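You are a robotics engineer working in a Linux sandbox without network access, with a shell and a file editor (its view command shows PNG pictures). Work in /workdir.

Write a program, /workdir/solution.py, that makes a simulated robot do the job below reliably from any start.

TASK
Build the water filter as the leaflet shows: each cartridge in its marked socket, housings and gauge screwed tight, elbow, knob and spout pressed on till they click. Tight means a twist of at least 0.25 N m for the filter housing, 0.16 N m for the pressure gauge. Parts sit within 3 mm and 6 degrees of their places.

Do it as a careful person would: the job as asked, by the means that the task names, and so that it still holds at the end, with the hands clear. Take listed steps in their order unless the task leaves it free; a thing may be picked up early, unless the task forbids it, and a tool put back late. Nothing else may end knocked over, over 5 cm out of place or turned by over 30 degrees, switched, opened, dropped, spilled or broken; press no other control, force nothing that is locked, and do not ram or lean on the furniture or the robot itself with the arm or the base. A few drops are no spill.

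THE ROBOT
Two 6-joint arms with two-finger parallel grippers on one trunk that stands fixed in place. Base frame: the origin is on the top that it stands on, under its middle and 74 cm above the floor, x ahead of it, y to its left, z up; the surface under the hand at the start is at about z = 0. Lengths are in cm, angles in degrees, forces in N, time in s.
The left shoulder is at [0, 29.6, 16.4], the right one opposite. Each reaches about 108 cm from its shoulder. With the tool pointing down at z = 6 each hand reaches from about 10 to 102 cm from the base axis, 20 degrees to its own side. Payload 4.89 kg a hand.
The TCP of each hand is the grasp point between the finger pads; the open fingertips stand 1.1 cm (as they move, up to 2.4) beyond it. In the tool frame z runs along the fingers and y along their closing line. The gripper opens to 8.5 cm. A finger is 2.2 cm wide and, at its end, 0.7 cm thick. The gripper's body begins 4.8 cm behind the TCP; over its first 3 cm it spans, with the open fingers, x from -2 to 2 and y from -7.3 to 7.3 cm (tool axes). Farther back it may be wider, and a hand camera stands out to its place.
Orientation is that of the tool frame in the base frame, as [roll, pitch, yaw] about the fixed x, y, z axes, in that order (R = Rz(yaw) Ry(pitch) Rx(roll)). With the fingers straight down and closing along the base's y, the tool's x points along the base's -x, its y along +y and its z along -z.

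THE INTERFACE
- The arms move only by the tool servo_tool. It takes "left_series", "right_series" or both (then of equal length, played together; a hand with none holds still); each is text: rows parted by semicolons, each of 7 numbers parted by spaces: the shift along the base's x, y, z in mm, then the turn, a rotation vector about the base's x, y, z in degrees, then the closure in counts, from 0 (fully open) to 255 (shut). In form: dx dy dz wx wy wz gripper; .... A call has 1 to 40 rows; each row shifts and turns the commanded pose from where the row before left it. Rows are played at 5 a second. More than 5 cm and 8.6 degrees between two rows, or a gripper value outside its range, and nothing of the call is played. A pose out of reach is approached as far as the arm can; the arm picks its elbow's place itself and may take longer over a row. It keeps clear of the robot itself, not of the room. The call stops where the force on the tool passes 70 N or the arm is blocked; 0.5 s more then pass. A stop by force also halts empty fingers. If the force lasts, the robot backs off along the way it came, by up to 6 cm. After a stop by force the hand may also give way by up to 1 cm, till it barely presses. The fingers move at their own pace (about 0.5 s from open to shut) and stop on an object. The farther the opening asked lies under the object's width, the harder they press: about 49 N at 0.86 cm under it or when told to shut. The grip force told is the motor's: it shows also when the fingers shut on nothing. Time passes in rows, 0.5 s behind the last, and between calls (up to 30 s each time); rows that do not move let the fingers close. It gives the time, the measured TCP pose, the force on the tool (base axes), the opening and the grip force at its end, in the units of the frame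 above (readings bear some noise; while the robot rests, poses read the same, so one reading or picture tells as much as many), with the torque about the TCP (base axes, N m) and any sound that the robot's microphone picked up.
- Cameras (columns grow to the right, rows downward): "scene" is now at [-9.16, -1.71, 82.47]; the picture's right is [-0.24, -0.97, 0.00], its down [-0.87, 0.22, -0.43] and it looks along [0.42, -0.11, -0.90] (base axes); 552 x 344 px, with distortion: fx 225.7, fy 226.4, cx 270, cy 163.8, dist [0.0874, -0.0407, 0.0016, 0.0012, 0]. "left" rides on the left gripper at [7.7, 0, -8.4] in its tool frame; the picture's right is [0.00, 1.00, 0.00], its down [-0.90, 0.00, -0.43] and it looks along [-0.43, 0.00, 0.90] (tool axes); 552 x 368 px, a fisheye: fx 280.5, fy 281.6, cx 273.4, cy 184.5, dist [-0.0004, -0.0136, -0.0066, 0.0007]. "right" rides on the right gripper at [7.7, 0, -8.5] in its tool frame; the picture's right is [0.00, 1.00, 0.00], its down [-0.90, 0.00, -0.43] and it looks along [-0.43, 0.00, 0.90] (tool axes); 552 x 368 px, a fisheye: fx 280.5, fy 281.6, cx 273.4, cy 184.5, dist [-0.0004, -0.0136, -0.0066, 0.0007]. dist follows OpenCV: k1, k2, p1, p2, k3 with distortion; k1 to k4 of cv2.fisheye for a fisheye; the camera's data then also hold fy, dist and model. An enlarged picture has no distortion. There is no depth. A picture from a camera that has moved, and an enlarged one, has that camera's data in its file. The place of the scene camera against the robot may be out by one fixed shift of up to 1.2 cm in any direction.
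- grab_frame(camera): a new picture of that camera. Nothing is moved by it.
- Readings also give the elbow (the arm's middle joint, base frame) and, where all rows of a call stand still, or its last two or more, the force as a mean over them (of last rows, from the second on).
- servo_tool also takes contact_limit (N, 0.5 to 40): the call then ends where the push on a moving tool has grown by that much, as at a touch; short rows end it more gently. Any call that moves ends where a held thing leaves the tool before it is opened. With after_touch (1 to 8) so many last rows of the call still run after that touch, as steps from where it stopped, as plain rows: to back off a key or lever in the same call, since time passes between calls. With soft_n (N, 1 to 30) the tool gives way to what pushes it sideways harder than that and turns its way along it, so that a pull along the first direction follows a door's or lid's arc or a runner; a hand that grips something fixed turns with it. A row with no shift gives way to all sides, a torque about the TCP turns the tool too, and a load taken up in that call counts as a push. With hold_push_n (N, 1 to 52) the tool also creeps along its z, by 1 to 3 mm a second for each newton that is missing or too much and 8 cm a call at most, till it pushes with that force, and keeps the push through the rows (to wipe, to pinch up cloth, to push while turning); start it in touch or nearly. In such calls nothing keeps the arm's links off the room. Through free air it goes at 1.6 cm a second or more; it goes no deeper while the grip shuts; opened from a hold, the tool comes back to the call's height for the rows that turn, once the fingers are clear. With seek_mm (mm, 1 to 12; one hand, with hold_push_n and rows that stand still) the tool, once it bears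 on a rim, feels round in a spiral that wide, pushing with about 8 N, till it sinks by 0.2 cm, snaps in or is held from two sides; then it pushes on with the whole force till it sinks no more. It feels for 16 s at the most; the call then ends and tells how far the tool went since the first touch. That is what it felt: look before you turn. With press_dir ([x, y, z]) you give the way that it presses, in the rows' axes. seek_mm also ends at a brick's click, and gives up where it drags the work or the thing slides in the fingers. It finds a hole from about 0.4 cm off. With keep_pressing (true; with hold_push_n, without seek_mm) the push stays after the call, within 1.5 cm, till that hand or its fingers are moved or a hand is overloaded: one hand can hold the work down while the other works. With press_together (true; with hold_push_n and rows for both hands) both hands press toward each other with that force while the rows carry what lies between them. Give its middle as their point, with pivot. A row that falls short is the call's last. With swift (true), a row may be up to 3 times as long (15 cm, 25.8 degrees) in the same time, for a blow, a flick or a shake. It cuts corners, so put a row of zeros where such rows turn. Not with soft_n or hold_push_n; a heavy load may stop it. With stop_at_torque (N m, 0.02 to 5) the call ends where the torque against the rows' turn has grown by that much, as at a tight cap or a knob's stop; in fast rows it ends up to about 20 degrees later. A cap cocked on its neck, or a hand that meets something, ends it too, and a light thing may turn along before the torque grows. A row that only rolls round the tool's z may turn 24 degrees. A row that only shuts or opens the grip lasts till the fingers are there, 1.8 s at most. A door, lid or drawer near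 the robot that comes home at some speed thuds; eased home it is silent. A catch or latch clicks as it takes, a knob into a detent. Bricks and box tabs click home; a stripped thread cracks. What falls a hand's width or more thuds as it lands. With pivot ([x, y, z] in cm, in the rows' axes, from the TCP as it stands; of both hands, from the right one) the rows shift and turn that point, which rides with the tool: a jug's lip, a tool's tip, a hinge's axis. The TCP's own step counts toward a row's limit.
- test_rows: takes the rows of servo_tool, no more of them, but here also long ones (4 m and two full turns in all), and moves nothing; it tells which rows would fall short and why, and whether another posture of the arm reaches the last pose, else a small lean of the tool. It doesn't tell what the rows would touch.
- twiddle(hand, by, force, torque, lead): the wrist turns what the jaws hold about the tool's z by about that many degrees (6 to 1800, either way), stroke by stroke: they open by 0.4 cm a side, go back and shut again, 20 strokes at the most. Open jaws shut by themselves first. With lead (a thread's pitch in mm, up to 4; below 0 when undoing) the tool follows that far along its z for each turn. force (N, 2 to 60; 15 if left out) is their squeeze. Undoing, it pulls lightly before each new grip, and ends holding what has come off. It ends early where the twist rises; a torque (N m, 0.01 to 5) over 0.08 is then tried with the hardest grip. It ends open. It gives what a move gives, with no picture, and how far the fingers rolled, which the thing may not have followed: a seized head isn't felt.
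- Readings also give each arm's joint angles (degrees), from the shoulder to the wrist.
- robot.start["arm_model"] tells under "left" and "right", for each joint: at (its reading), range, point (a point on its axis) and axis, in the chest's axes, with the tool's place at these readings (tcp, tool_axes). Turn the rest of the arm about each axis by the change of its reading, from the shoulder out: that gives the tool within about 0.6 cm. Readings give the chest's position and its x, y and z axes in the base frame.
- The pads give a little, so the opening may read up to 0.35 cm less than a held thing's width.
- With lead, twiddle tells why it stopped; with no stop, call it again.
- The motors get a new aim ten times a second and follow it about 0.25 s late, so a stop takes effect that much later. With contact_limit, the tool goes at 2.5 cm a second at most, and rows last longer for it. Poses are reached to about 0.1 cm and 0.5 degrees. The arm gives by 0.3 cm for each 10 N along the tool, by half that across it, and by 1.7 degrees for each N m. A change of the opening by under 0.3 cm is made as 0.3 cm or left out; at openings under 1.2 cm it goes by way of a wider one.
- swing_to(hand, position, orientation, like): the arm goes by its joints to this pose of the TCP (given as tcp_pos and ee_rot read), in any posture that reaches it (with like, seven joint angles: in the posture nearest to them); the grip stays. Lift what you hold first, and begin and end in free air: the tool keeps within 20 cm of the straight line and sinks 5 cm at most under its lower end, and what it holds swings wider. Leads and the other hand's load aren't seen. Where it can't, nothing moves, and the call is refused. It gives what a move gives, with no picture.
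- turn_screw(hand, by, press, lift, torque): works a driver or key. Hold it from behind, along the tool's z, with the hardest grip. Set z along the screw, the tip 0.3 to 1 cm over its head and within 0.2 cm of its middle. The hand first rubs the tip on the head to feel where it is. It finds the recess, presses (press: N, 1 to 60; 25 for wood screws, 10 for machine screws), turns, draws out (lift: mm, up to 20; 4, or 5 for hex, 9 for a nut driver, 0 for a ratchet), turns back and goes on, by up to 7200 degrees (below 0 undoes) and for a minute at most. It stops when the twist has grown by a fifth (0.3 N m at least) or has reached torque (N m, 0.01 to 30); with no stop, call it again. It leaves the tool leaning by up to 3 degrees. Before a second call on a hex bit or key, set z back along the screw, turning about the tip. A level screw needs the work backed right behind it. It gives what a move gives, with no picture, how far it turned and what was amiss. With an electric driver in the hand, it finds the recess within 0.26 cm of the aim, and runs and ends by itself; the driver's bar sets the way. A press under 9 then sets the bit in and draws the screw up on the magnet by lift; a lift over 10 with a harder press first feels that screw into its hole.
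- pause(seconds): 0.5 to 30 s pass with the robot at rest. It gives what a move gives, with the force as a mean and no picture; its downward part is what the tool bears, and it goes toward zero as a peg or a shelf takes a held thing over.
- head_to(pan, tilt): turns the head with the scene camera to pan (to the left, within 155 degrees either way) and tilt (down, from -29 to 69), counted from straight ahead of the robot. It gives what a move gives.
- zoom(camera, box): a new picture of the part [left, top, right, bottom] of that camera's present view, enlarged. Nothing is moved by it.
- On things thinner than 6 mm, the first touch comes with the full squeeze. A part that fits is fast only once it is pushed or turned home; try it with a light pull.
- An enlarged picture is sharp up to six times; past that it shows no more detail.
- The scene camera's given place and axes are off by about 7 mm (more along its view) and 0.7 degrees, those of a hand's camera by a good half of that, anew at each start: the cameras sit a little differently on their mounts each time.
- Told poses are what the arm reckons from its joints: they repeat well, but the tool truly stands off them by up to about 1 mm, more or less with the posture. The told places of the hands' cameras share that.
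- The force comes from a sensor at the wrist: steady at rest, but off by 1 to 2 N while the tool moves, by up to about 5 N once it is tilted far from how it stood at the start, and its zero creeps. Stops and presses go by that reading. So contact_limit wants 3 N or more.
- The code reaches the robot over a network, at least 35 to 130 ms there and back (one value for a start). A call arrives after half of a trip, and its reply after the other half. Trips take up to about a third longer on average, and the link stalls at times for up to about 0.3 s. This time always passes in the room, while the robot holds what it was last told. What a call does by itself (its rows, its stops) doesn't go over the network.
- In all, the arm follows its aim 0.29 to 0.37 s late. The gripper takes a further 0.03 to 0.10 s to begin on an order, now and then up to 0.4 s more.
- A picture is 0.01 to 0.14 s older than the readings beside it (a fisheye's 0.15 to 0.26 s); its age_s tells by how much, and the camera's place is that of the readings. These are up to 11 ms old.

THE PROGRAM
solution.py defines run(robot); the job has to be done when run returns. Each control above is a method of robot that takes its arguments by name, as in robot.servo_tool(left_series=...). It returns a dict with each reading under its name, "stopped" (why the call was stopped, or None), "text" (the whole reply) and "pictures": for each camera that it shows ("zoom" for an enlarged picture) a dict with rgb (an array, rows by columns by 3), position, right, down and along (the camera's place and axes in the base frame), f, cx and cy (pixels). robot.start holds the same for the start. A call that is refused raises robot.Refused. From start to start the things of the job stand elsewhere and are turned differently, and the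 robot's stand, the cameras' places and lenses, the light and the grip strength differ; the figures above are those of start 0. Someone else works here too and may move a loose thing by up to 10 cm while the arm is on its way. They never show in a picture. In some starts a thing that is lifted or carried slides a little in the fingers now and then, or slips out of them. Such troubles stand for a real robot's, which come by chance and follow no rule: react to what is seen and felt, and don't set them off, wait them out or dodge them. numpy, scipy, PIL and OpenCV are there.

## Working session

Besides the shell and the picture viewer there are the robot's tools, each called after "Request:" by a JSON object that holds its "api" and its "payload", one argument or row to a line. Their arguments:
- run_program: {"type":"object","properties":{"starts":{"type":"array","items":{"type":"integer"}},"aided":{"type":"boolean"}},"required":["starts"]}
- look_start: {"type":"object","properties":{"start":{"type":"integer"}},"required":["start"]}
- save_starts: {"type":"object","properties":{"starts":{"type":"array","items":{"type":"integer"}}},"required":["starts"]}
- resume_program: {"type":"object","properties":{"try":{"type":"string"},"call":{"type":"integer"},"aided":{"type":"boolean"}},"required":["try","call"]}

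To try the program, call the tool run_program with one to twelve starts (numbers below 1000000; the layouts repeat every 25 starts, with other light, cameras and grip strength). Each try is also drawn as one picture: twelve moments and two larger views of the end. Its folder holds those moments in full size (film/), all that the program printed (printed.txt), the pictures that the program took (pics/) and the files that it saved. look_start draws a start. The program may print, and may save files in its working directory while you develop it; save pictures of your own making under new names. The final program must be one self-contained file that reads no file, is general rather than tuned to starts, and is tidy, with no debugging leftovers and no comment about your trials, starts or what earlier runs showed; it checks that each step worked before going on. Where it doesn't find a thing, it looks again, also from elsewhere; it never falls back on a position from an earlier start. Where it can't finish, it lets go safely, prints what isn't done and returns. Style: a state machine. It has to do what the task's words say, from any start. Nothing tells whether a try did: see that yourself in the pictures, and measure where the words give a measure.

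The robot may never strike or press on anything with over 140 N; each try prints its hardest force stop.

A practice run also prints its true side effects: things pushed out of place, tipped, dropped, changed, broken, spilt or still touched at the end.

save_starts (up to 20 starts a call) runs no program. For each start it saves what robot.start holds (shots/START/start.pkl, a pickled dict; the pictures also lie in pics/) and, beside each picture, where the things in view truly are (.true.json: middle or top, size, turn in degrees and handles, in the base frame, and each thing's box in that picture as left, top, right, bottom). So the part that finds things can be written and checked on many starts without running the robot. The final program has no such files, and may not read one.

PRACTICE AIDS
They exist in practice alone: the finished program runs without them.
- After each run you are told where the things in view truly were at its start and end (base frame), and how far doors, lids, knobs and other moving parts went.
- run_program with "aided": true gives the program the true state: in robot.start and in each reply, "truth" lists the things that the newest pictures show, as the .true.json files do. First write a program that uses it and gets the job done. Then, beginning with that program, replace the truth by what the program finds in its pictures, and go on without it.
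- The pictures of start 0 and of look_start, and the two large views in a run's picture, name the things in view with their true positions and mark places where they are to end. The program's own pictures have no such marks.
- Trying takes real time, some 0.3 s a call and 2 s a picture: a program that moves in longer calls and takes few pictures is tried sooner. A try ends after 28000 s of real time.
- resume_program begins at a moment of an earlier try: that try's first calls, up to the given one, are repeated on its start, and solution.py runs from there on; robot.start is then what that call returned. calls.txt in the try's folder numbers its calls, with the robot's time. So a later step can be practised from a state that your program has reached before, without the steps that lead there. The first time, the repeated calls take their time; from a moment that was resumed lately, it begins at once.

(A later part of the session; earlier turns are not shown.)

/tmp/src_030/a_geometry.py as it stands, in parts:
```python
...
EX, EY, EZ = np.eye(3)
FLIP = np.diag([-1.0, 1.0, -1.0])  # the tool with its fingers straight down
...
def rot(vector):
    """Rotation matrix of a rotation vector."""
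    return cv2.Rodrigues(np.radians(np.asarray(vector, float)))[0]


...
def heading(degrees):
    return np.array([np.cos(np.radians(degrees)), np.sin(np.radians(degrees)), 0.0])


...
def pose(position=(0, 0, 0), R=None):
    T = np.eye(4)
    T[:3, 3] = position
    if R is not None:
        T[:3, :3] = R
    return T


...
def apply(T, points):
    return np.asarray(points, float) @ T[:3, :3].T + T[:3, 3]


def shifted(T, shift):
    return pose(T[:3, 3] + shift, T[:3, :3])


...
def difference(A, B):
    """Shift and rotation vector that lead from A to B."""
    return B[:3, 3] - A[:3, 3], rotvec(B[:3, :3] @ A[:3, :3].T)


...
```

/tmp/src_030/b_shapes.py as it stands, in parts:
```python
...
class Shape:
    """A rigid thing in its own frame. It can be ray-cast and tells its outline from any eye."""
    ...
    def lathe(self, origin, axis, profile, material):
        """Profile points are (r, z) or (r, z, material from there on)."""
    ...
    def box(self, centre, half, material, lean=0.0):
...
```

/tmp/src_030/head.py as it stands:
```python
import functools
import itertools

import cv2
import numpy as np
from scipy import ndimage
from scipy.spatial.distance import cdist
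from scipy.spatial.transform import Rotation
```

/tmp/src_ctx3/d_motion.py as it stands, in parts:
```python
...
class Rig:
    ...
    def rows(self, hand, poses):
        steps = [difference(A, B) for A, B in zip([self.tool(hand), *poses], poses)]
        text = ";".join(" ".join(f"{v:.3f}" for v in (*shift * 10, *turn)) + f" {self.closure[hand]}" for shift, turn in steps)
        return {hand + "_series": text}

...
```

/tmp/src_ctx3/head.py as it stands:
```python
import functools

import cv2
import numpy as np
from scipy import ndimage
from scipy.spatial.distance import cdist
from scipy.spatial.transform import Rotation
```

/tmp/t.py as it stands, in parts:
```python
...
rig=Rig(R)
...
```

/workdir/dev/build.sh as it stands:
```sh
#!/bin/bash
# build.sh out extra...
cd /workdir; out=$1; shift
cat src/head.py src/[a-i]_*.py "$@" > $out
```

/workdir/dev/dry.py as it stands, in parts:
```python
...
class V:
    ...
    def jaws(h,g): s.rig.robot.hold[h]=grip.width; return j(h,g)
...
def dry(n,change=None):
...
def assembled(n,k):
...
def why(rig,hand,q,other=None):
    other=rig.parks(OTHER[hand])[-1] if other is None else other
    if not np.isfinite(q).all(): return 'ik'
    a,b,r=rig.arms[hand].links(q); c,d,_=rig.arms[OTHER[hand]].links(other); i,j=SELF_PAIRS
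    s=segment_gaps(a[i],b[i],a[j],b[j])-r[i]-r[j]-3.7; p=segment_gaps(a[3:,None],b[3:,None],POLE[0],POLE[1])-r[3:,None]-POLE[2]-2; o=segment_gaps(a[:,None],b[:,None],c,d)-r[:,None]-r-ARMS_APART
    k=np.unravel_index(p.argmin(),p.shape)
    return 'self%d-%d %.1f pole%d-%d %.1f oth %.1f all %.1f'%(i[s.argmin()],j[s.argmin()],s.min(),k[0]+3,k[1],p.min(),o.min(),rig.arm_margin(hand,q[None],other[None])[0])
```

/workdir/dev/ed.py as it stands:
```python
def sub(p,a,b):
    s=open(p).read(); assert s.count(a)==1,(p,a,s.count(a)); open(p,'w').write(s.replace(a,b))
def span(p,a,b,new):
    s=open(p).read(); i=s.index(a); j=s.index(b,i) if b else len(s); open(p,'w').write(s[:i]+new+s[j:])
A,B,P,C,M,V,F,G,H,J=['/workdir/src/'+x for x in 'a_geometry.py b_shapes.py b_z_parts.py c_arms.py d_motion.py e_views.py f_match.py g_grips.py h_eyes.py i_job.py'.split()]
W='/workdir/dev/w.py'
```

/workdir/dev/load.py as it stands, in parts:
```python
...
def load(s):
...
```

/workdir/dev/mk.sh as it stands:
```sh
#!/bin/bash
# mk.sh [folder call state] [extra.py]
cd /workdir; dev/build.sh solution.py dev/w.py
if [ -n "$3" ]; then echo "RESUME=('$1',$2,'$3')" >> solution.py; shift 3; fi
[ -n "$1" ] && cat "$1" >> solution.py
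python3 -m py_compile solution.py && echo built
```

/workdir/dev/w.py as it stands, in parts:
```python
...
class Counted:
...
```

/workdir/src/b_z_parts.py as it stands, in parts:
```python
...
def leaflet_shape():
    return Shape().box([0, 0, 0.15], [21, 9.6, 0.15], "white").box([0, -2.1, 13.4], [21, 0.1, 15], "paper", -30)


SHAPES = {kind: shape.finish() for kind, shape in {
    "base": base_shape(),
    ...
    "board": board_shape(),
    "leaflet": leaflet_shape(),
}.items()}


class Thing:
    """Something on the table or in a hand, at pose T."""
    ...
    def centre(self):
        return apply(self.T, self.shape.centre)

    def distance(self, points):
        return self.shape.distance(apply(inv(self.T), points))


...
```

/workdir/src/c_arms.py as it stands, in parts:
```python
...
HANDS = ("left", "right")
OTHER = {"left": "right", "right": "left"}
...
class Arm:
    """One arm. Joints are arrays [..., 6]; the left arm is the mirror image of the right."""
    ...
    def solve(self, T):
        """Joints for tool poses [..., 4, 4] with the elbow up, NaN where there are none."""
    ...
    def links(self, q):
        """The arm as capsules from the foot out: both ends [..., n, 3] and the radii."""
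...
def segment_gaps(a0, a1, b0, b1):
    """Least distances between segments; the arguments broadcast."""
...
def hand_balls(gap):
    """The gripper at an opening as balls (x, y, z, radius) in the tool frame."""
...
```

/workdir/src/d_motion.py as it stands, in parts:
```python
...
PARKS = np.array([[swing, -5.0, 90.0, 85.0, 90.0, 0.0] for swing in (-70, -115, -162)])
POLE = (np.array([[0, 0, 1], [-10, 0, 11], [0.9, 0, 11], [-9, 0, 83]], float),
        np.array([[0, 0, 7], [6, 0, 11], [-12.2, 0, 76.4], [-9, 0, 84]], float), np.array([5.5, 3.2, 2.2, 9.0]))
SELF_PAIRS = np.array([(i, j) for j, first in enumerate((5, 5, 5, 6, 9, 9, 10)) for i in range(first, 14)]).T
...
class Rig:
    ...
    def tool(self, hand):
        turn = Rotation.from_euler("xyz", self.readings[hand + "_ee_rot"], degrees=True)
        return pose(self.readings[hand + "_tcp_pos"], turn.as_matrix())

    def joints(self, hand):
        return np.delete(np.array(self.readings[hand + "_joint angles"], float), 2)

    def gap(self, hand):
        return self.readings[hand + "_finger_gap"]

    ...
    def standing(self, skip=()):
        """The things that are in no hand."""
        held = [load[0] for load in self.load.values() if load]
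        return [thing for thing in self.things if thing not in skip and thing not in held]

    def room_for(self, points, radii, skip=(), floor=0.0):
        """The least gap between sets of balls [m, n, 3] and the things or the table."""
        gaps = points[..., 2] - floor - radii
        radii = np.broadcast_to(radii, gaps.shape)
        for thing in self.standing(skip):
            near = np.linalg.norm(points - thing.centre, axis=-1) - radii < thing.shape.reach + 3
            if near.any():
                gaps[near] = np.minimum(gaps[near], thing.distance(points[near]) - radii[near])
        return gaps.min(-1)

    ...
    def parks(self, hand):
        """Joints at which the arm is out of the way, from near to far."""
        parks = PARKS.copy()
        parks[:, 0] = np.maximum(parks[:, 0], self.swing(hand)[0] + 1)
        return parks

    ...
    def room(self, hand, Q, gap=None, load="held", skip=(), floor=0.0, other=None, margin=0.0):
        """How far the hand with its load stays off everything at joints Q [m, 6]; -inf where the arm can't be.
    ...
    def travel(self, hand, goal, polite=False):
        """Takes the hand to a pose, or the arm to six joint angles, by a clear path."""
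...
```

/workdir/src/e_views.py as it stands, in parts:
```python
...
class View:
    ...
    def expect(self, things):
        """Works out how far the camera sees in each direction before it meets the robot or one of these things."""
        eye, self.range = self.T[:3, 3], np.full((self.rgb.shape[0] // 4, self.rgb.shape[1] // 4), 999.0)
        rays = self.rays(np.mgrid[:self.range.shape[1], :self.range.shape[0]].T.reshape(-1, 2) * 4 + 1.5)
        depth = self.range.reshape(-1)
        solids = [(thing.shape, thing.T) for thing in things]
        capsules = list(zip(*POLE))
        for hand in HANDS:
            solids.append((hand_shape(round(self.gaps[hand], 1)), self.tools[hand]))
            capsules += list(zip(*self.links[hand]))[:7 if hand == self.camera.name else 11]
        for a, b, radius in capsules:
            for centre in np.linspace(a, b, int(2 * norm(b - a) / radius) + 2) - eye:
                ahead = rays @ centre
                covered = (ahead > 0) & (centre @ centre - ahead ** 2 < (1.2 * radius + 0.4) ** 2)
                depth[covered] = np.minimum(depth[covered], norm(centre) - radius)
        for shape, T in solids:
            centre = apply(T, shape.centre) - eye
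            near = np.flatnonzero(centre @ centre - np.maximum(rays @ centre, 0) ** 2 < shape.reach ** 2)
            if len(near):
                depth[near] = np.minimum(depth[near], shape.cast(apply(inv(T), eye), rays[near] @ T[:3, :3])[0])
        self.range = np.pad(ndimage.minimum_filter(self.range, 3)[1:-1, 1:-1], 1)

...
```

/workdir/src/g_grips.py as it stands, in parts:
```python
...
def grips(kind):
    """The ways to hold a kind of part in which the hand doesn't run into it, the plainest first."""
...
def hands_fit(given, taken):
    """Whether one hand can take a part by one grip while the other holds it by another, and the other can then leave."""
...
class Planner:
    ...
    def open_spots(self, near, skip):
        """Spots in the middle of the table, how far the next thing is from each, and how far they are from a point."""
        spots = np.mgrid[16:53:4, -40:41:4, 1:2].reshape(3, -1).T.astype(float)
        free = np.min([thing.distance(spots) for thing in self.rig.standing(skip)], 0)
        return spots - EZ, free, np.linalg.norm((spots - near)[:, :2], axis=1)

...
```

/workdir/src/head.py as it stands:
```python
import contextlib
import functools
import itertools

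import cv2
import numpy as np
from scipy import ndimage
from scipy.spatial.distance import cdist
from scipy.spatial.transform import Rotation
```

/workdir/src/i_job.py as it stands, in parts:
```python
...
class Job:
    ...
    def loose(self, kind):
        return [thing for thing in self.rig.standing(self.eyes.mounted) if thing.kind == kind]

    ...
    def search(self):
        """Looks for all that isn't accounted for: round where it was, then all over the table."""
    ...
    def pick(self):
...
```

View /tmp/m.png

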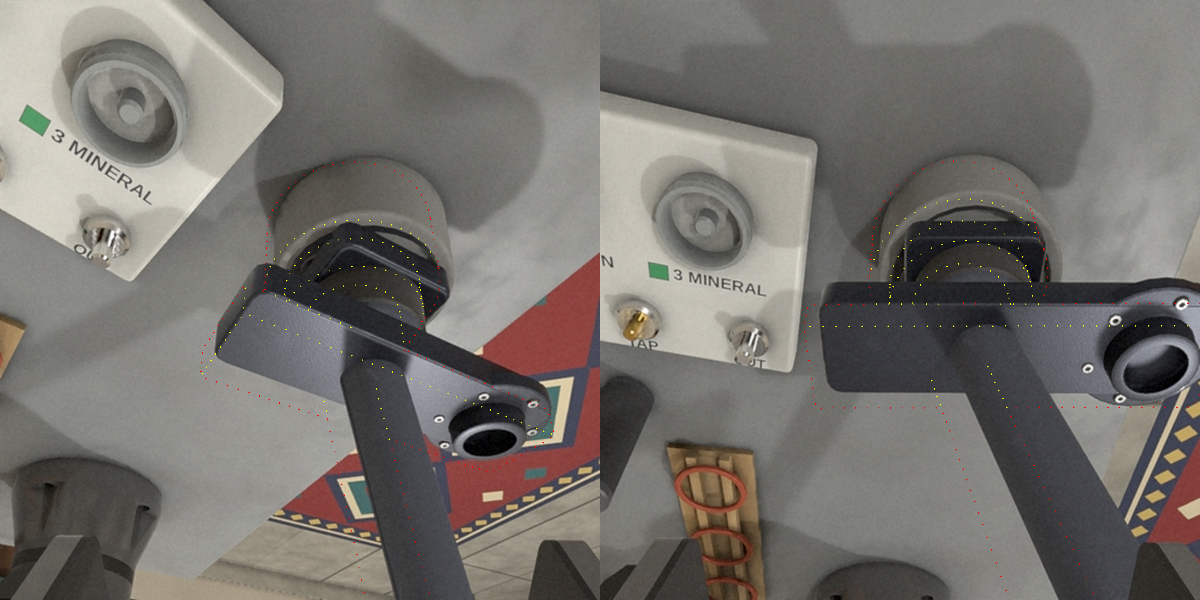

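```bash
cd /workdir && export OMP_NUM_THREADS=1 OPENBLAS_NUM_THREADS=1; cat > /tmp/e.py <<'E'
exec(open('/workdir/dev/ed.py').read())
sub(P,"SHAPES = {kind",'''def stand_shape():
    """The foot of the robot's camera pole."""
    shape = Shape().box([-2.2, 0, 10.2], [9.8, 2.8, 1.4], "black")
    return shape.lathe([0, 0, 0], EZ, [(5.3, 0), (5.3, 5), (4.6, 5), (4.6, 7), (3, 7), (3, 10)], "black")


SHAPES = {kind''')
sub(P,'''    "leaflet": leaflet_shape(),\n''','''    "leaflet": leaflet_shape(),\n    "stand": stand_shape(),\n''')
span(M,"POLE = (","SELF_PAIRS",'''STAND = Thing("stand", np.eye(4))
POLE = np.array([[0.6, 0, 11], [-9, 0, 83]]), np.array([[-12.2, 0, 76.4], [-9, 0, 84]]), np.array([1.6, 9.0])  # and the head
''')
sub(M,"        for thing in self.standing(skip):\n            near","        for thing in (STAND, *self.standing(skip)):\n            near")
sub(V,"[(thing.shape, thing.T) for thing in things]","[(thing.shape, thing.T) for thing in (STAND, *things)]")
sub(G,"for thing in self.rig.standing(skip)], 0)","for thing in (STAND, *self.rig.standing(skip))], 0)")
E
python3 /tmp/e.py; cat > /tmp/l.py <<'E'
exec(open('/workdir/dev/dry.py').read())
for n,k,kind in ((7,10,'elbow'),(17,10,'elbow'),(9,10,'elbow'),(24,13,'spout'),(0,10,'elbow'),(6,10,'elbow'),(22,3,'sediment')):
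  job=assembled(n,k); rig=job.rig; th=job.loose(kind)[0]; c=job.planner.pick(th,job.step,job.eyes.base)
  print(n,th.centre,'axis',th.T[:3,2].round(2),'arm',th.T[:3,0].round(2),[(t.kind,float(round(t.distance(th.centre[None])[0],1))) for t in rig.things if t is not th and t.distance(th.centre[None])[0]<9],c and (c[0],c[1].way,c[1].cost,c[3]))
  if c and c[3]: continue
  for g in grips(kind):
    T=th.T@g.T
    if T[2,2]>-0.64 or g.T[0,1]+g.T[1,1]<0: continue
    out=[]
    for h in HANDS:
        q=rig.arms[h].solve(T); out.append('%s %s r%.2f'%(h[0],why(rig,h,q)[-9:],rig.room(h,q,g.opening,None,[th],other=rig.parks(OTHER[h])[-1],margin=-50)[0]))
    print('   ',g.way,g.T[:3,2].round(1),*out,'fits',[round((25*t.cost)**.5)*int(np.sign(t.T[0,2])) for t in grips(kind) if t.way=='top' and t.T[1,1]>0 and hands_fit(g,t)])
E
python3 /tmp/l.py
```

```text
7 [11.1 -3.9  0.9] axis [-0.9 -0.4  0. ] arm [-0.4  0.9 -0.1] [] ('right', 'side', 5.76, np.True_)
17 [14.   3.1  0.9] axis [ 0.7 -0.7  0. ] arm [-0.7 -0.7 -0.1] [] ('right', 'side', 5.76, False)
    side [0. 1. 0.] l 7 all 2.5 r-0.61 r 6 all 2.5 r-0.61 fits [0, -12, 12, -22, 22, 32, 45]
    side [0.  1.  0.2] l 3 all 1.4 r-1.23 r  all -0.2 r-1.23 fits [0, -12, 12, -22, 22, -32, 32, -45, 45]
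    side [ 0.   1.  -0.2] l 5 all 3.9 r0.12 r 6 all 3.9 r0.12 fits [12, 22, 32]
    side [0.  0.9 0.4] l 5 all 1.1 r-1.04 r  all -2.9 r-1.04 fits [0, -12, 12, -22, 22, -32, 32, -45, 45]
    side [ 0.   0.9 -0.4] l 5 all 5.1 r-0.04 r 0 all 5.3 r-0.04 fits []
    side [0.  0.8 0.5] l 0 all 1.2 r-0.18 r  all -3.4 r-0.18 fits [0, -12, 12, -22, 22, -32, 32, -45, 45]
    side [ 0.   0.8 -0.5] l 7 all 5.1 r-0.18 r 3 all 6.4 r-0.18 fits []
    side [0.  0.7 0.7] l 3 all 0.5 r-0.32 r  all -0.8 r-0.32 fits [0, -12, 12, -22, 22, -32, 32, -45, 45]
    foot [0.  0.7 0.7] l 8 all 0.9 r-0.36 r  all -0.9 r-0.36 fits [0, -12, 12, -22, 22, -32, 32, -45, 45]
9 [ 40.8 -42.7   0.9] axis [-0.8 -0.6  0. ] arm [-0.6  0.8 -0.1] [('knob', 7.3), ('spout', 2.7)] None
    side [0. 1. 0.] l 3 all 5.9 r-0.19 r 0 all 4.5 r-0.19 fits [0, -12, 12, -22, 22, 32, 45]
    side [0.  1.  0.2] l 7 all 6.9 r-0.37 r 4 all 3.0 r-0.37 fits [0, -12, 12, -22, 22, -32, 32, -45, 45]
    side [ 0.   1.  -0.2] l 5 all 4.7 r-0.12 r 2 all 4.1 r-0.12 fits [12, 22, 32]
    side [0.  0.9 0.4] l 9 all 7.2 r-0.27 r 1 all 2.0 r-0.27 fits [0, -12, 12, -22, 22, -32, 32, -45, 45]
    side [ 0.   0.9 -0.4] l ik r-inf r 8 all 0.5 r-0.07 fits []
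    side [0.  0.8 0.5] l 3 all 7.3 r-0.27 r 0 all 1.3 r-0.27 fits [0, -12, 12, -22, 22, -32, 32, -45, 45]
    side [ 0.   0.8 -0.5] l ik r-inf r ik r-inf fits []
    side [0.  0.7 0.7] l 7 all 3.8 r-0.32 r 9 all 0.8 r-0.32 fits [0, -12, 12, -22, 22, -32, 32, -45, 45]
    foot [0.  0.7 0.7] l 2 all 4.2 r-0.36 r 9 all 0.8 r-0.36 fits [0, -12, 12, -22, 22, -32, 32, -45, 45]
24 [  3.  -24.5   0.8] axis [ 0.9  0.3 -0.1] arm [-0.3  0.9 -0.1] [] None
    side [ 0. -1.  0.] l  all -1.6 r0.53 r ik r-inf fits [0, -12, 12, -22, 22, -32, 32, -45, 45]
    side [ 0.  -1.  -0.2] l  all -1.6 r0.32 r ik r-inf fits [0, -12, 12, -22, 22, -32, 32, -45, 45]
    side [ 0.  -1.   0.2] l  all -1.5 r0.47 r ik r-inf fits [0, -12, 12, -22, 22, -32, 32, -45, 45]
    side [ 0.  -0.9 -0.4] l  all -1.6 r0.17 r all -10.4 r0.17 fits [0, -12, 12, -32, 32]
    side [ 0.  -0.9  0.4] l  all -1.2 r0.30 r ik r-inf fits [0, -12, 12, -22, 22, -32, 32, -45, 45]
    side [ 0.  -0.8 -0.5] l  all -1.4 r0.04 r  all -9.2 r0.04 fits []
    side [ 0.  -0.8  0.5] l  all -1.0 r0.15 r ik r-inf fits [0, -12, 12, -22, 22, -32, 32, -45, 45]
    side [ 0.  -0.7 -0.7] l  all -1.2 r-0.07 r  all -6.8 r-0.07 fits []
    side [ 0.  -0.7  0.7] l  all -2.7 r0.00 r ik r-inf fits [0, -12, 12, -22, 22, -32, 32, -45, 45]
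0 [ 24.9 -30.1   0.9] axis [-0.1  1.   0. ] arm [ 1.   0.1 -0.1] [('base', 7.7), ('board', 2.9)] ('left', 'side', 5.76, False)
    side [0. 1. 0.] l 6 all 4.3 r-0.15 r  all -0.0 r-0.15 fits [0, -12, 12, -22, 22, 32, 45]
    side [0.  1.  0.2] l 0 all 4.0 r-0.10 r  all -0.7 r-0.10 fits [0, -12, 12, -22, 22, -32, 32, -45, 45]
    side [ 0.   1.  -0.2] l 2 all 4.3 r0.01 r 1 all 1.6 r0.01 fits [12, 22, 32]
    side [0.  0.9 0.4] l 6 all 3.0 r-0.05 r  all -1.6 r-0.05 fits [0, -12, 12, -22, 22, -32, 32, -45, 45]
    side [ 0.   0.9 -0.4] l 7 all 4.4 r-0.04 r 9 all 3.2 r-0.04 fits []
    side [0.  0.8 0.5] l ik r-inf r  all -3.2 r-0.18 fits [0, -12, 12, -22, 22, -32, 32, -45, 45]
    side [ 0.   0.8 -0.5] l 9 all 4.4 r-0.18 r 9 all 3.5 r-0.18 fits []
    side [0.  0.7 0.7] l ik r-inf r  all -4.1 r-0.32 fits [0, -12, 12, -22, 22, -32, 32, -45, 45]
    foot [0.  0.7 0.7] l ik r-inf r  all -4.1 r-0.36 fits [0, -12, 12, -22, 22, -32, 32, -45, 45]
6 [ 17.5 -32.8   0.9] axis [0.6 0.8 0. ] arm [ 0.8 -0.6 -0.1] [] ('left', 'side', 5.76, False)
    side [0. 1. 0.] l  all -1.8 r0.34 r ik r-inf fits [0, -12, 12, -22, 22, 32, 45]
    side [0.  1.  0.2] l  all -4.1 r0.12 r ik r-inf fits [0, -12, 12, -22, 22, -32, 32, -45, 45]
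    side [ 0.   1.  -0.2] l 7 all 0.7 r0.12 r ik r-inf fits [12, 22, 32]
    side [0.  0.9 0.4] l  all -6.2 r-0.04 r ik r-inf fits [0, -12, 12, -22, 22, -32, 32, -45, 45]
    side [ 0.   0.9 -0.4] l 9 all 1.9 r-0.04 r  all -0.7 r-0.04 fits []
    side [0.  0.8 0.5] l  all -8.6 r-0.18 r ik r-inf fits [0, -12, 12, -22, 22, -32, 32, -45, 45]
    side [ 0.   0.8 -0.5] l 2 all 2.2 r-0.18 r 3 all 1.5 r-0.18 fits []
    side [0.  0.7 0.7] l ik r-inf r ik r-inf fits [0, -12, 12, -22, 22, -32, 32, -45, 45]
    foot [0.  0.7 0.7] l ik r-inf r ik r-inf fits [0, -12, 12, -22, 22, -32, 32, -45, 45]
22 [11.   0.8  5. ] axis [0. 0. 1.] arm [0.2 1.  0. ] [('housing', 6.8)] ('left', 'top', 0.0, np.True_)
```

```bash
cd /workdir && export OMP_NUM_THREADS=1 OPENBLAS_NUM_THREADS=1; cat > /tmp/x.py <<'E'

import re
def run(robot):
    global LOG
    LOG=open('log.txt','w'); job=Job(Counted(robot)); rig=job.rig; rng=np.random.default_rng(0); data=[]; rig.floor=20
    def probe(hand,root,n,via,tilt,azs):
        arm=rig.arms[hand]; k=0
        while k<n:
            az=rng.uniform(*azs); z=rng.choice([3,3,6,10])
            R=rot(np.cross(EZ,heading(az))*rng.uniform(*tilt)+rng.normal(size=3)*[8,8,0])@rot([0,0,rng.uniform(-180,180)])@FLIP
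            P=[pose(np.array([*root,z])+d*heading(az),R) for d in np.linspace(27,7.2,34)]; Q=arm.solve(np.array(P)); q0=rig.joints(hand)
            if not np.isfinite(Q[:8]).all() or abs(Q[0,5])>150: continue
            top=arm.solve(shifted(P[0],12*EZ))
            if not np.isfinite(top).all(): continue
            k+=1; rows=[]; last=rig.aims[hand]
            for T in list(arm.tool(np.linspace(q0,top,7)[1:]))+P:
                s,w=difference(last,T); last=T; rows.append(' '.join('%.3f'%x for x in (*s*10,*w))+' %d'%rig.closure[hand])
            try: data.append(dict(hand=hand,gap=rig.gap(hand),P=np.array(P),other=rig.joints(OTHER[hand]),text=robot.test_rows(**{hand+'_series':';'.join(rows)})['text']))
            except robot.Refused: pass
    rig.travel('left',rig.parks('left')[2],polite=True)
    rig.travel('right',pose([36,-36,28],FLIP)); rig.jaws('right',3.5)
    probe('right',(6,-42),160,None,(0,45),(-70,90))
    rig.travel('right',rig.parks('right')[2],polite=True)
    rig.travel('left',pose([30,-12,28],rot([0,0,-50])@FLIP)); rig.jaws('left',3.5)
    probe('left',(6,-42),160,None,(0,30),(10,115))
    pickle.dump(data,open('probe.pkl','wb'))
E
dev/mk.sh /tmp/x.py
```

```text
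built
```

Request:
{"api": "run_program", "payload": {
  "starts": [13],
  "aided": true
}}

```text
start 13: the program ran to its end; ended at 49 s after 328 calls; force stops 0; side effects: none; picture: runs/033_start13/film.png
truly, at the start (base frame, cm): filter base middle [35.9, -4.1, 2.7], turned -90.0 degrees; rubber gasket middle [33.8, 33.5, 1.8], turned -99.0 degrees; sediment cartridge middle [47.0, 8.6, 5.0], turned -65.0 degrees; rubber gasket middle [32.4, 25.1, 1.8], turned -99.0 degrees; carbon cartridge middle [23.0, 21.0, 5.0], turned 150.0 degrees; rubber gasket middle [31.0, 16.7, 1.8], turned -99.0 degrees; mineral cartridge middle [47.2, -13.4, 5.0], turned -80.0 degrees; mesh strainer middle [19.7, -12.3, 1.3], turned -30.0 degrees; filter housing middle [40.9, -28.1, 2.9], turned -20.0 degrees; filter housing middle [40.2, -43.1, 2.9], turned -137.0 degrees; inlet elbow middle [31.3, -34.4, 0.9], turned -80.0 degrees; pressure gauge middle [22.1, -4.8, 1.5], turned -22.0 degrees; tap knob middle [43.5, -55.2, 1.4], turned 19.0 degrees; swan-neck spout middle [24.4, -24.4, 1.5], turned -33.0 degrees; water filter leaflet middle [67.2, -14.6, 13.3], turned -98.0 degrees; gasket rest middle [32.4, 25.1, 0.8], turned -99.0 degrees
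truly, at the end (base frame, cm): filter base middle [35.9, -4.1, 2.7], turned -90.0 degrees; rubber gasket middle [33.8, 33.5, 1.8], turned -99.0 degrees; sediment cartridge middle [47.0, 8.6, 5.0], turned -65.0 degrees; rubber gasket middle [32.4, 25.1, 1.8], turned -99.0 degrees; carbon cartridge middle [23.0, 21.0, 5.0], turned 150.0 degrees; rubber gasket middle [31.0, 16.7, 1.8], turned -99.0 degrees; mineral cartridge middle [47.2, -13.4, 5.0], turned -80.0 degrees; mesh strainer middle [19.7, -12.3, 1.3], turned -30.0 degrees; filter housing middle [40.9, -28.1, 2.9], turned -20.0 degrees; filter housing middle [9.5, -29.2, 2.9], turned -179.0 degrees; filter housing middle [40.2, -43.1, 2.9], turned -137.0 degrees; inlet elbow middle [31.3, -34.4, 0.9], turned -80.0 degrees; pressure gauge middle [22.1, -4.8, 1.5], turned -22.0 degrees; tap knob middle [43.5, -55.2, 1.4], turned 19.0 degrees; swan-neck spout middle [24.4, -24.4, 1.5], turned -33.0 degrees; fittings board middle [25.0, -37.0, 1.2], turned -90.0 degrees
```

```bash
cd /workdir && export OMP_NUM_THREADS=1 OPENBLAS_NUM_THREADS=1; cat > /tmp/l.py <<'E'
exec(open('/workdir/dev/dry.py').read())
import re,collections
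rig=assembled(13,0).rig
data=pickle.load(open('/workdir/runs/033_start13/probe.pkl','rb'))
Arm.allows=lambda s,q: np.isfinite(q).all(-1)
print(collections.Counter((d['hand'],(re.search(r'row \d+: ([^;]*)',d['text']) or [0,'ok'])[1]) for d in data))
def fine(hand,T,gap,other):
    q=rig.arms[hand].solve(T); b=hand_balls(round(gap,1)); p=apply(T,b[:,:3]); out=[]
    for (a0,a1,r),n in ((rig.arms[hand].links(q),7),(rig.arms[OTHER[hand]].links(other),9)):
        out.append((segment_gaps(p[:,None],p[:,None]+1e-3,a0[:n],a1[:n])-r[:n]-b[:,3:]).min(0))
    a,bb,r=rig.arms[hand].links(q); i,j=SELF_PAIRS; s=(segment_gaps(a[i],bb[i],a[j],bb[j])-r[i]-r[j]); s=np.where(i<10,s,99)
    c,d,_=rig.arms[OTHER[hand]].links(other); o=(segment_gaps(a[:10,None],bb[:10,None],c,d)-r[:10,None]-r)
    pl=(segment_gaps(a[3:,None],bb[3:,None],POLE[0],POLE[1])-r[3:,None]-POLE[2]).min()
    return q,out,(s.min(),i[s.argmin()],j[s.argmin()]),(o.min(),*np.unravel_index(o.argmin(),o.shape)),pl
R=collections.defaultdict(list)
for d in data:
    m=re.search(r'row (\d+): ([^;]*)',d['text'])
    if not m or int(m[1])<8: continue
    k=int(m[1])-7; q,(own,oth),s,o,pl=fine(d['hand'],d['P'][k],d['gap'],d['other'])
    if not np.isfinite(q).all(): continue
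    c=[(own[:4].min(),'hand-own%d'%own[:4].argmin()),(oth.min(),'hand-oth%d'%oth.argmin()),(s[0],'self%d-%d'%s[1:]),(o[0],'oth%d-%d'%o[1:]),(pl,'pole')]
    v,name=min(c); R[d['hand'],m[2][:40],name].append(v)
for k,v in sorted(R.items()): print(k,len(v),np.percentile(v,[0,25,50,75,90,100]))
E
python3 /tmp/l.py
```

```text
Counter({('right', "the arm would meet the robot's body"): 160, ('left', "the arm would meet the robot's body"): 104, ('left', 'the arm would meet the other arm'): 56})
('left', 'the arm would meet the other arm', 'hand-oth0') 9 [-0.3  0.5  0.8  0.9  0.9  1. ]
('left', 'the arm would meet the other arm', 'hand-oth1') 45 [-0.9  0.4  0.9  1.2  1.4  1.5]
('left', 'the arm would meet the other arm', 'hand-oth2') 2 [0.6 0.9 1.1 1.4 1.6 1.7]
('left', "the arm would meet the robot's body", 'hand-oth0') 63 [-1.3  1.2  2.   2.4  2.7  3. ]
('left', "the arm would meet the robot's body", 'hand-oth1') 5 [0.8 0.9 1.3 1.6 1.9 2. ]
('left', "the arm would meet the robot's body", 'hand-oth2') 1 [1.6 1.6 1.6 1.6 1.6 1.6]
('left', "the arm would meet the robot's body", 'pole') 3 [-1.3 -1.2 -1.1  0.3  1.2  1.8]
('right', "the arm would meet the robot's body", 'hand-own0') 38 [0.4 1.4 1.9 2.5 2.7 2.9]
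('right', "the arm would meet the robot's body", 'hand-own1') 4 [0.2 0.6 0.8 0.9 1.  1. ]
('right', "the arm would meet the robot's body", 'hand-own2') 95 [-0.9  0.8  1.3  2.   2.4  3.1]
('right', "the arm would meet the robot's body", 'self6-1') 21 [2.9 3.2 3.3 3.5 3.5 3.6]
('right', "the arm would meet the robot's body", 'self7-3') 1 [3.6 3.6 3.6 3.6 3.6 3.6]
```

```bash
cd /workdir; ls; wc -l src/*; ls dev; ls runs | tail -20
```

```text
__pycache__
dev
pics
runs
shots
solution.py
src
start0
tab.py
   101 src/a_geometry.py
   203 src/b_shapes.py
   112 src/b_z_parts.py
   156 src/c_arms.py
   357 src/d_motion.py
   186 src/e_views.py
   219 src/f_match.py
   219 src/g_grips.py
   242 src/h_eyes.py
     9 src/head.py
   503 src/i_job.py
  2307 total
all.sh
build.sh
diag.py
dry.py
e1.py
e2.py
e3.py
e4.py
e5.py
ed.py
grid.py
guided.py
last.sh
lg.sh
lib0.py
load.py
mbase.py
mbase2.py
meas.py
mk.sh
mon.sh
mont.py
mparts.py
mparts2.py
off.py
reach.py
rect.py
shapes0.py
sv.py
t1.py
w.py
x0.py
x1.py
x2.py
x3.py
x5.py
023_start13
024_start13
025_start13
026_start13
027_start13
028_start13
029_start13
030_start0
030_start1
030_start12
030_start2
030_start20
030_start7
031_start1
031_start11
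031_start16
031_start2
031_start20
032_start3
033_start13
```

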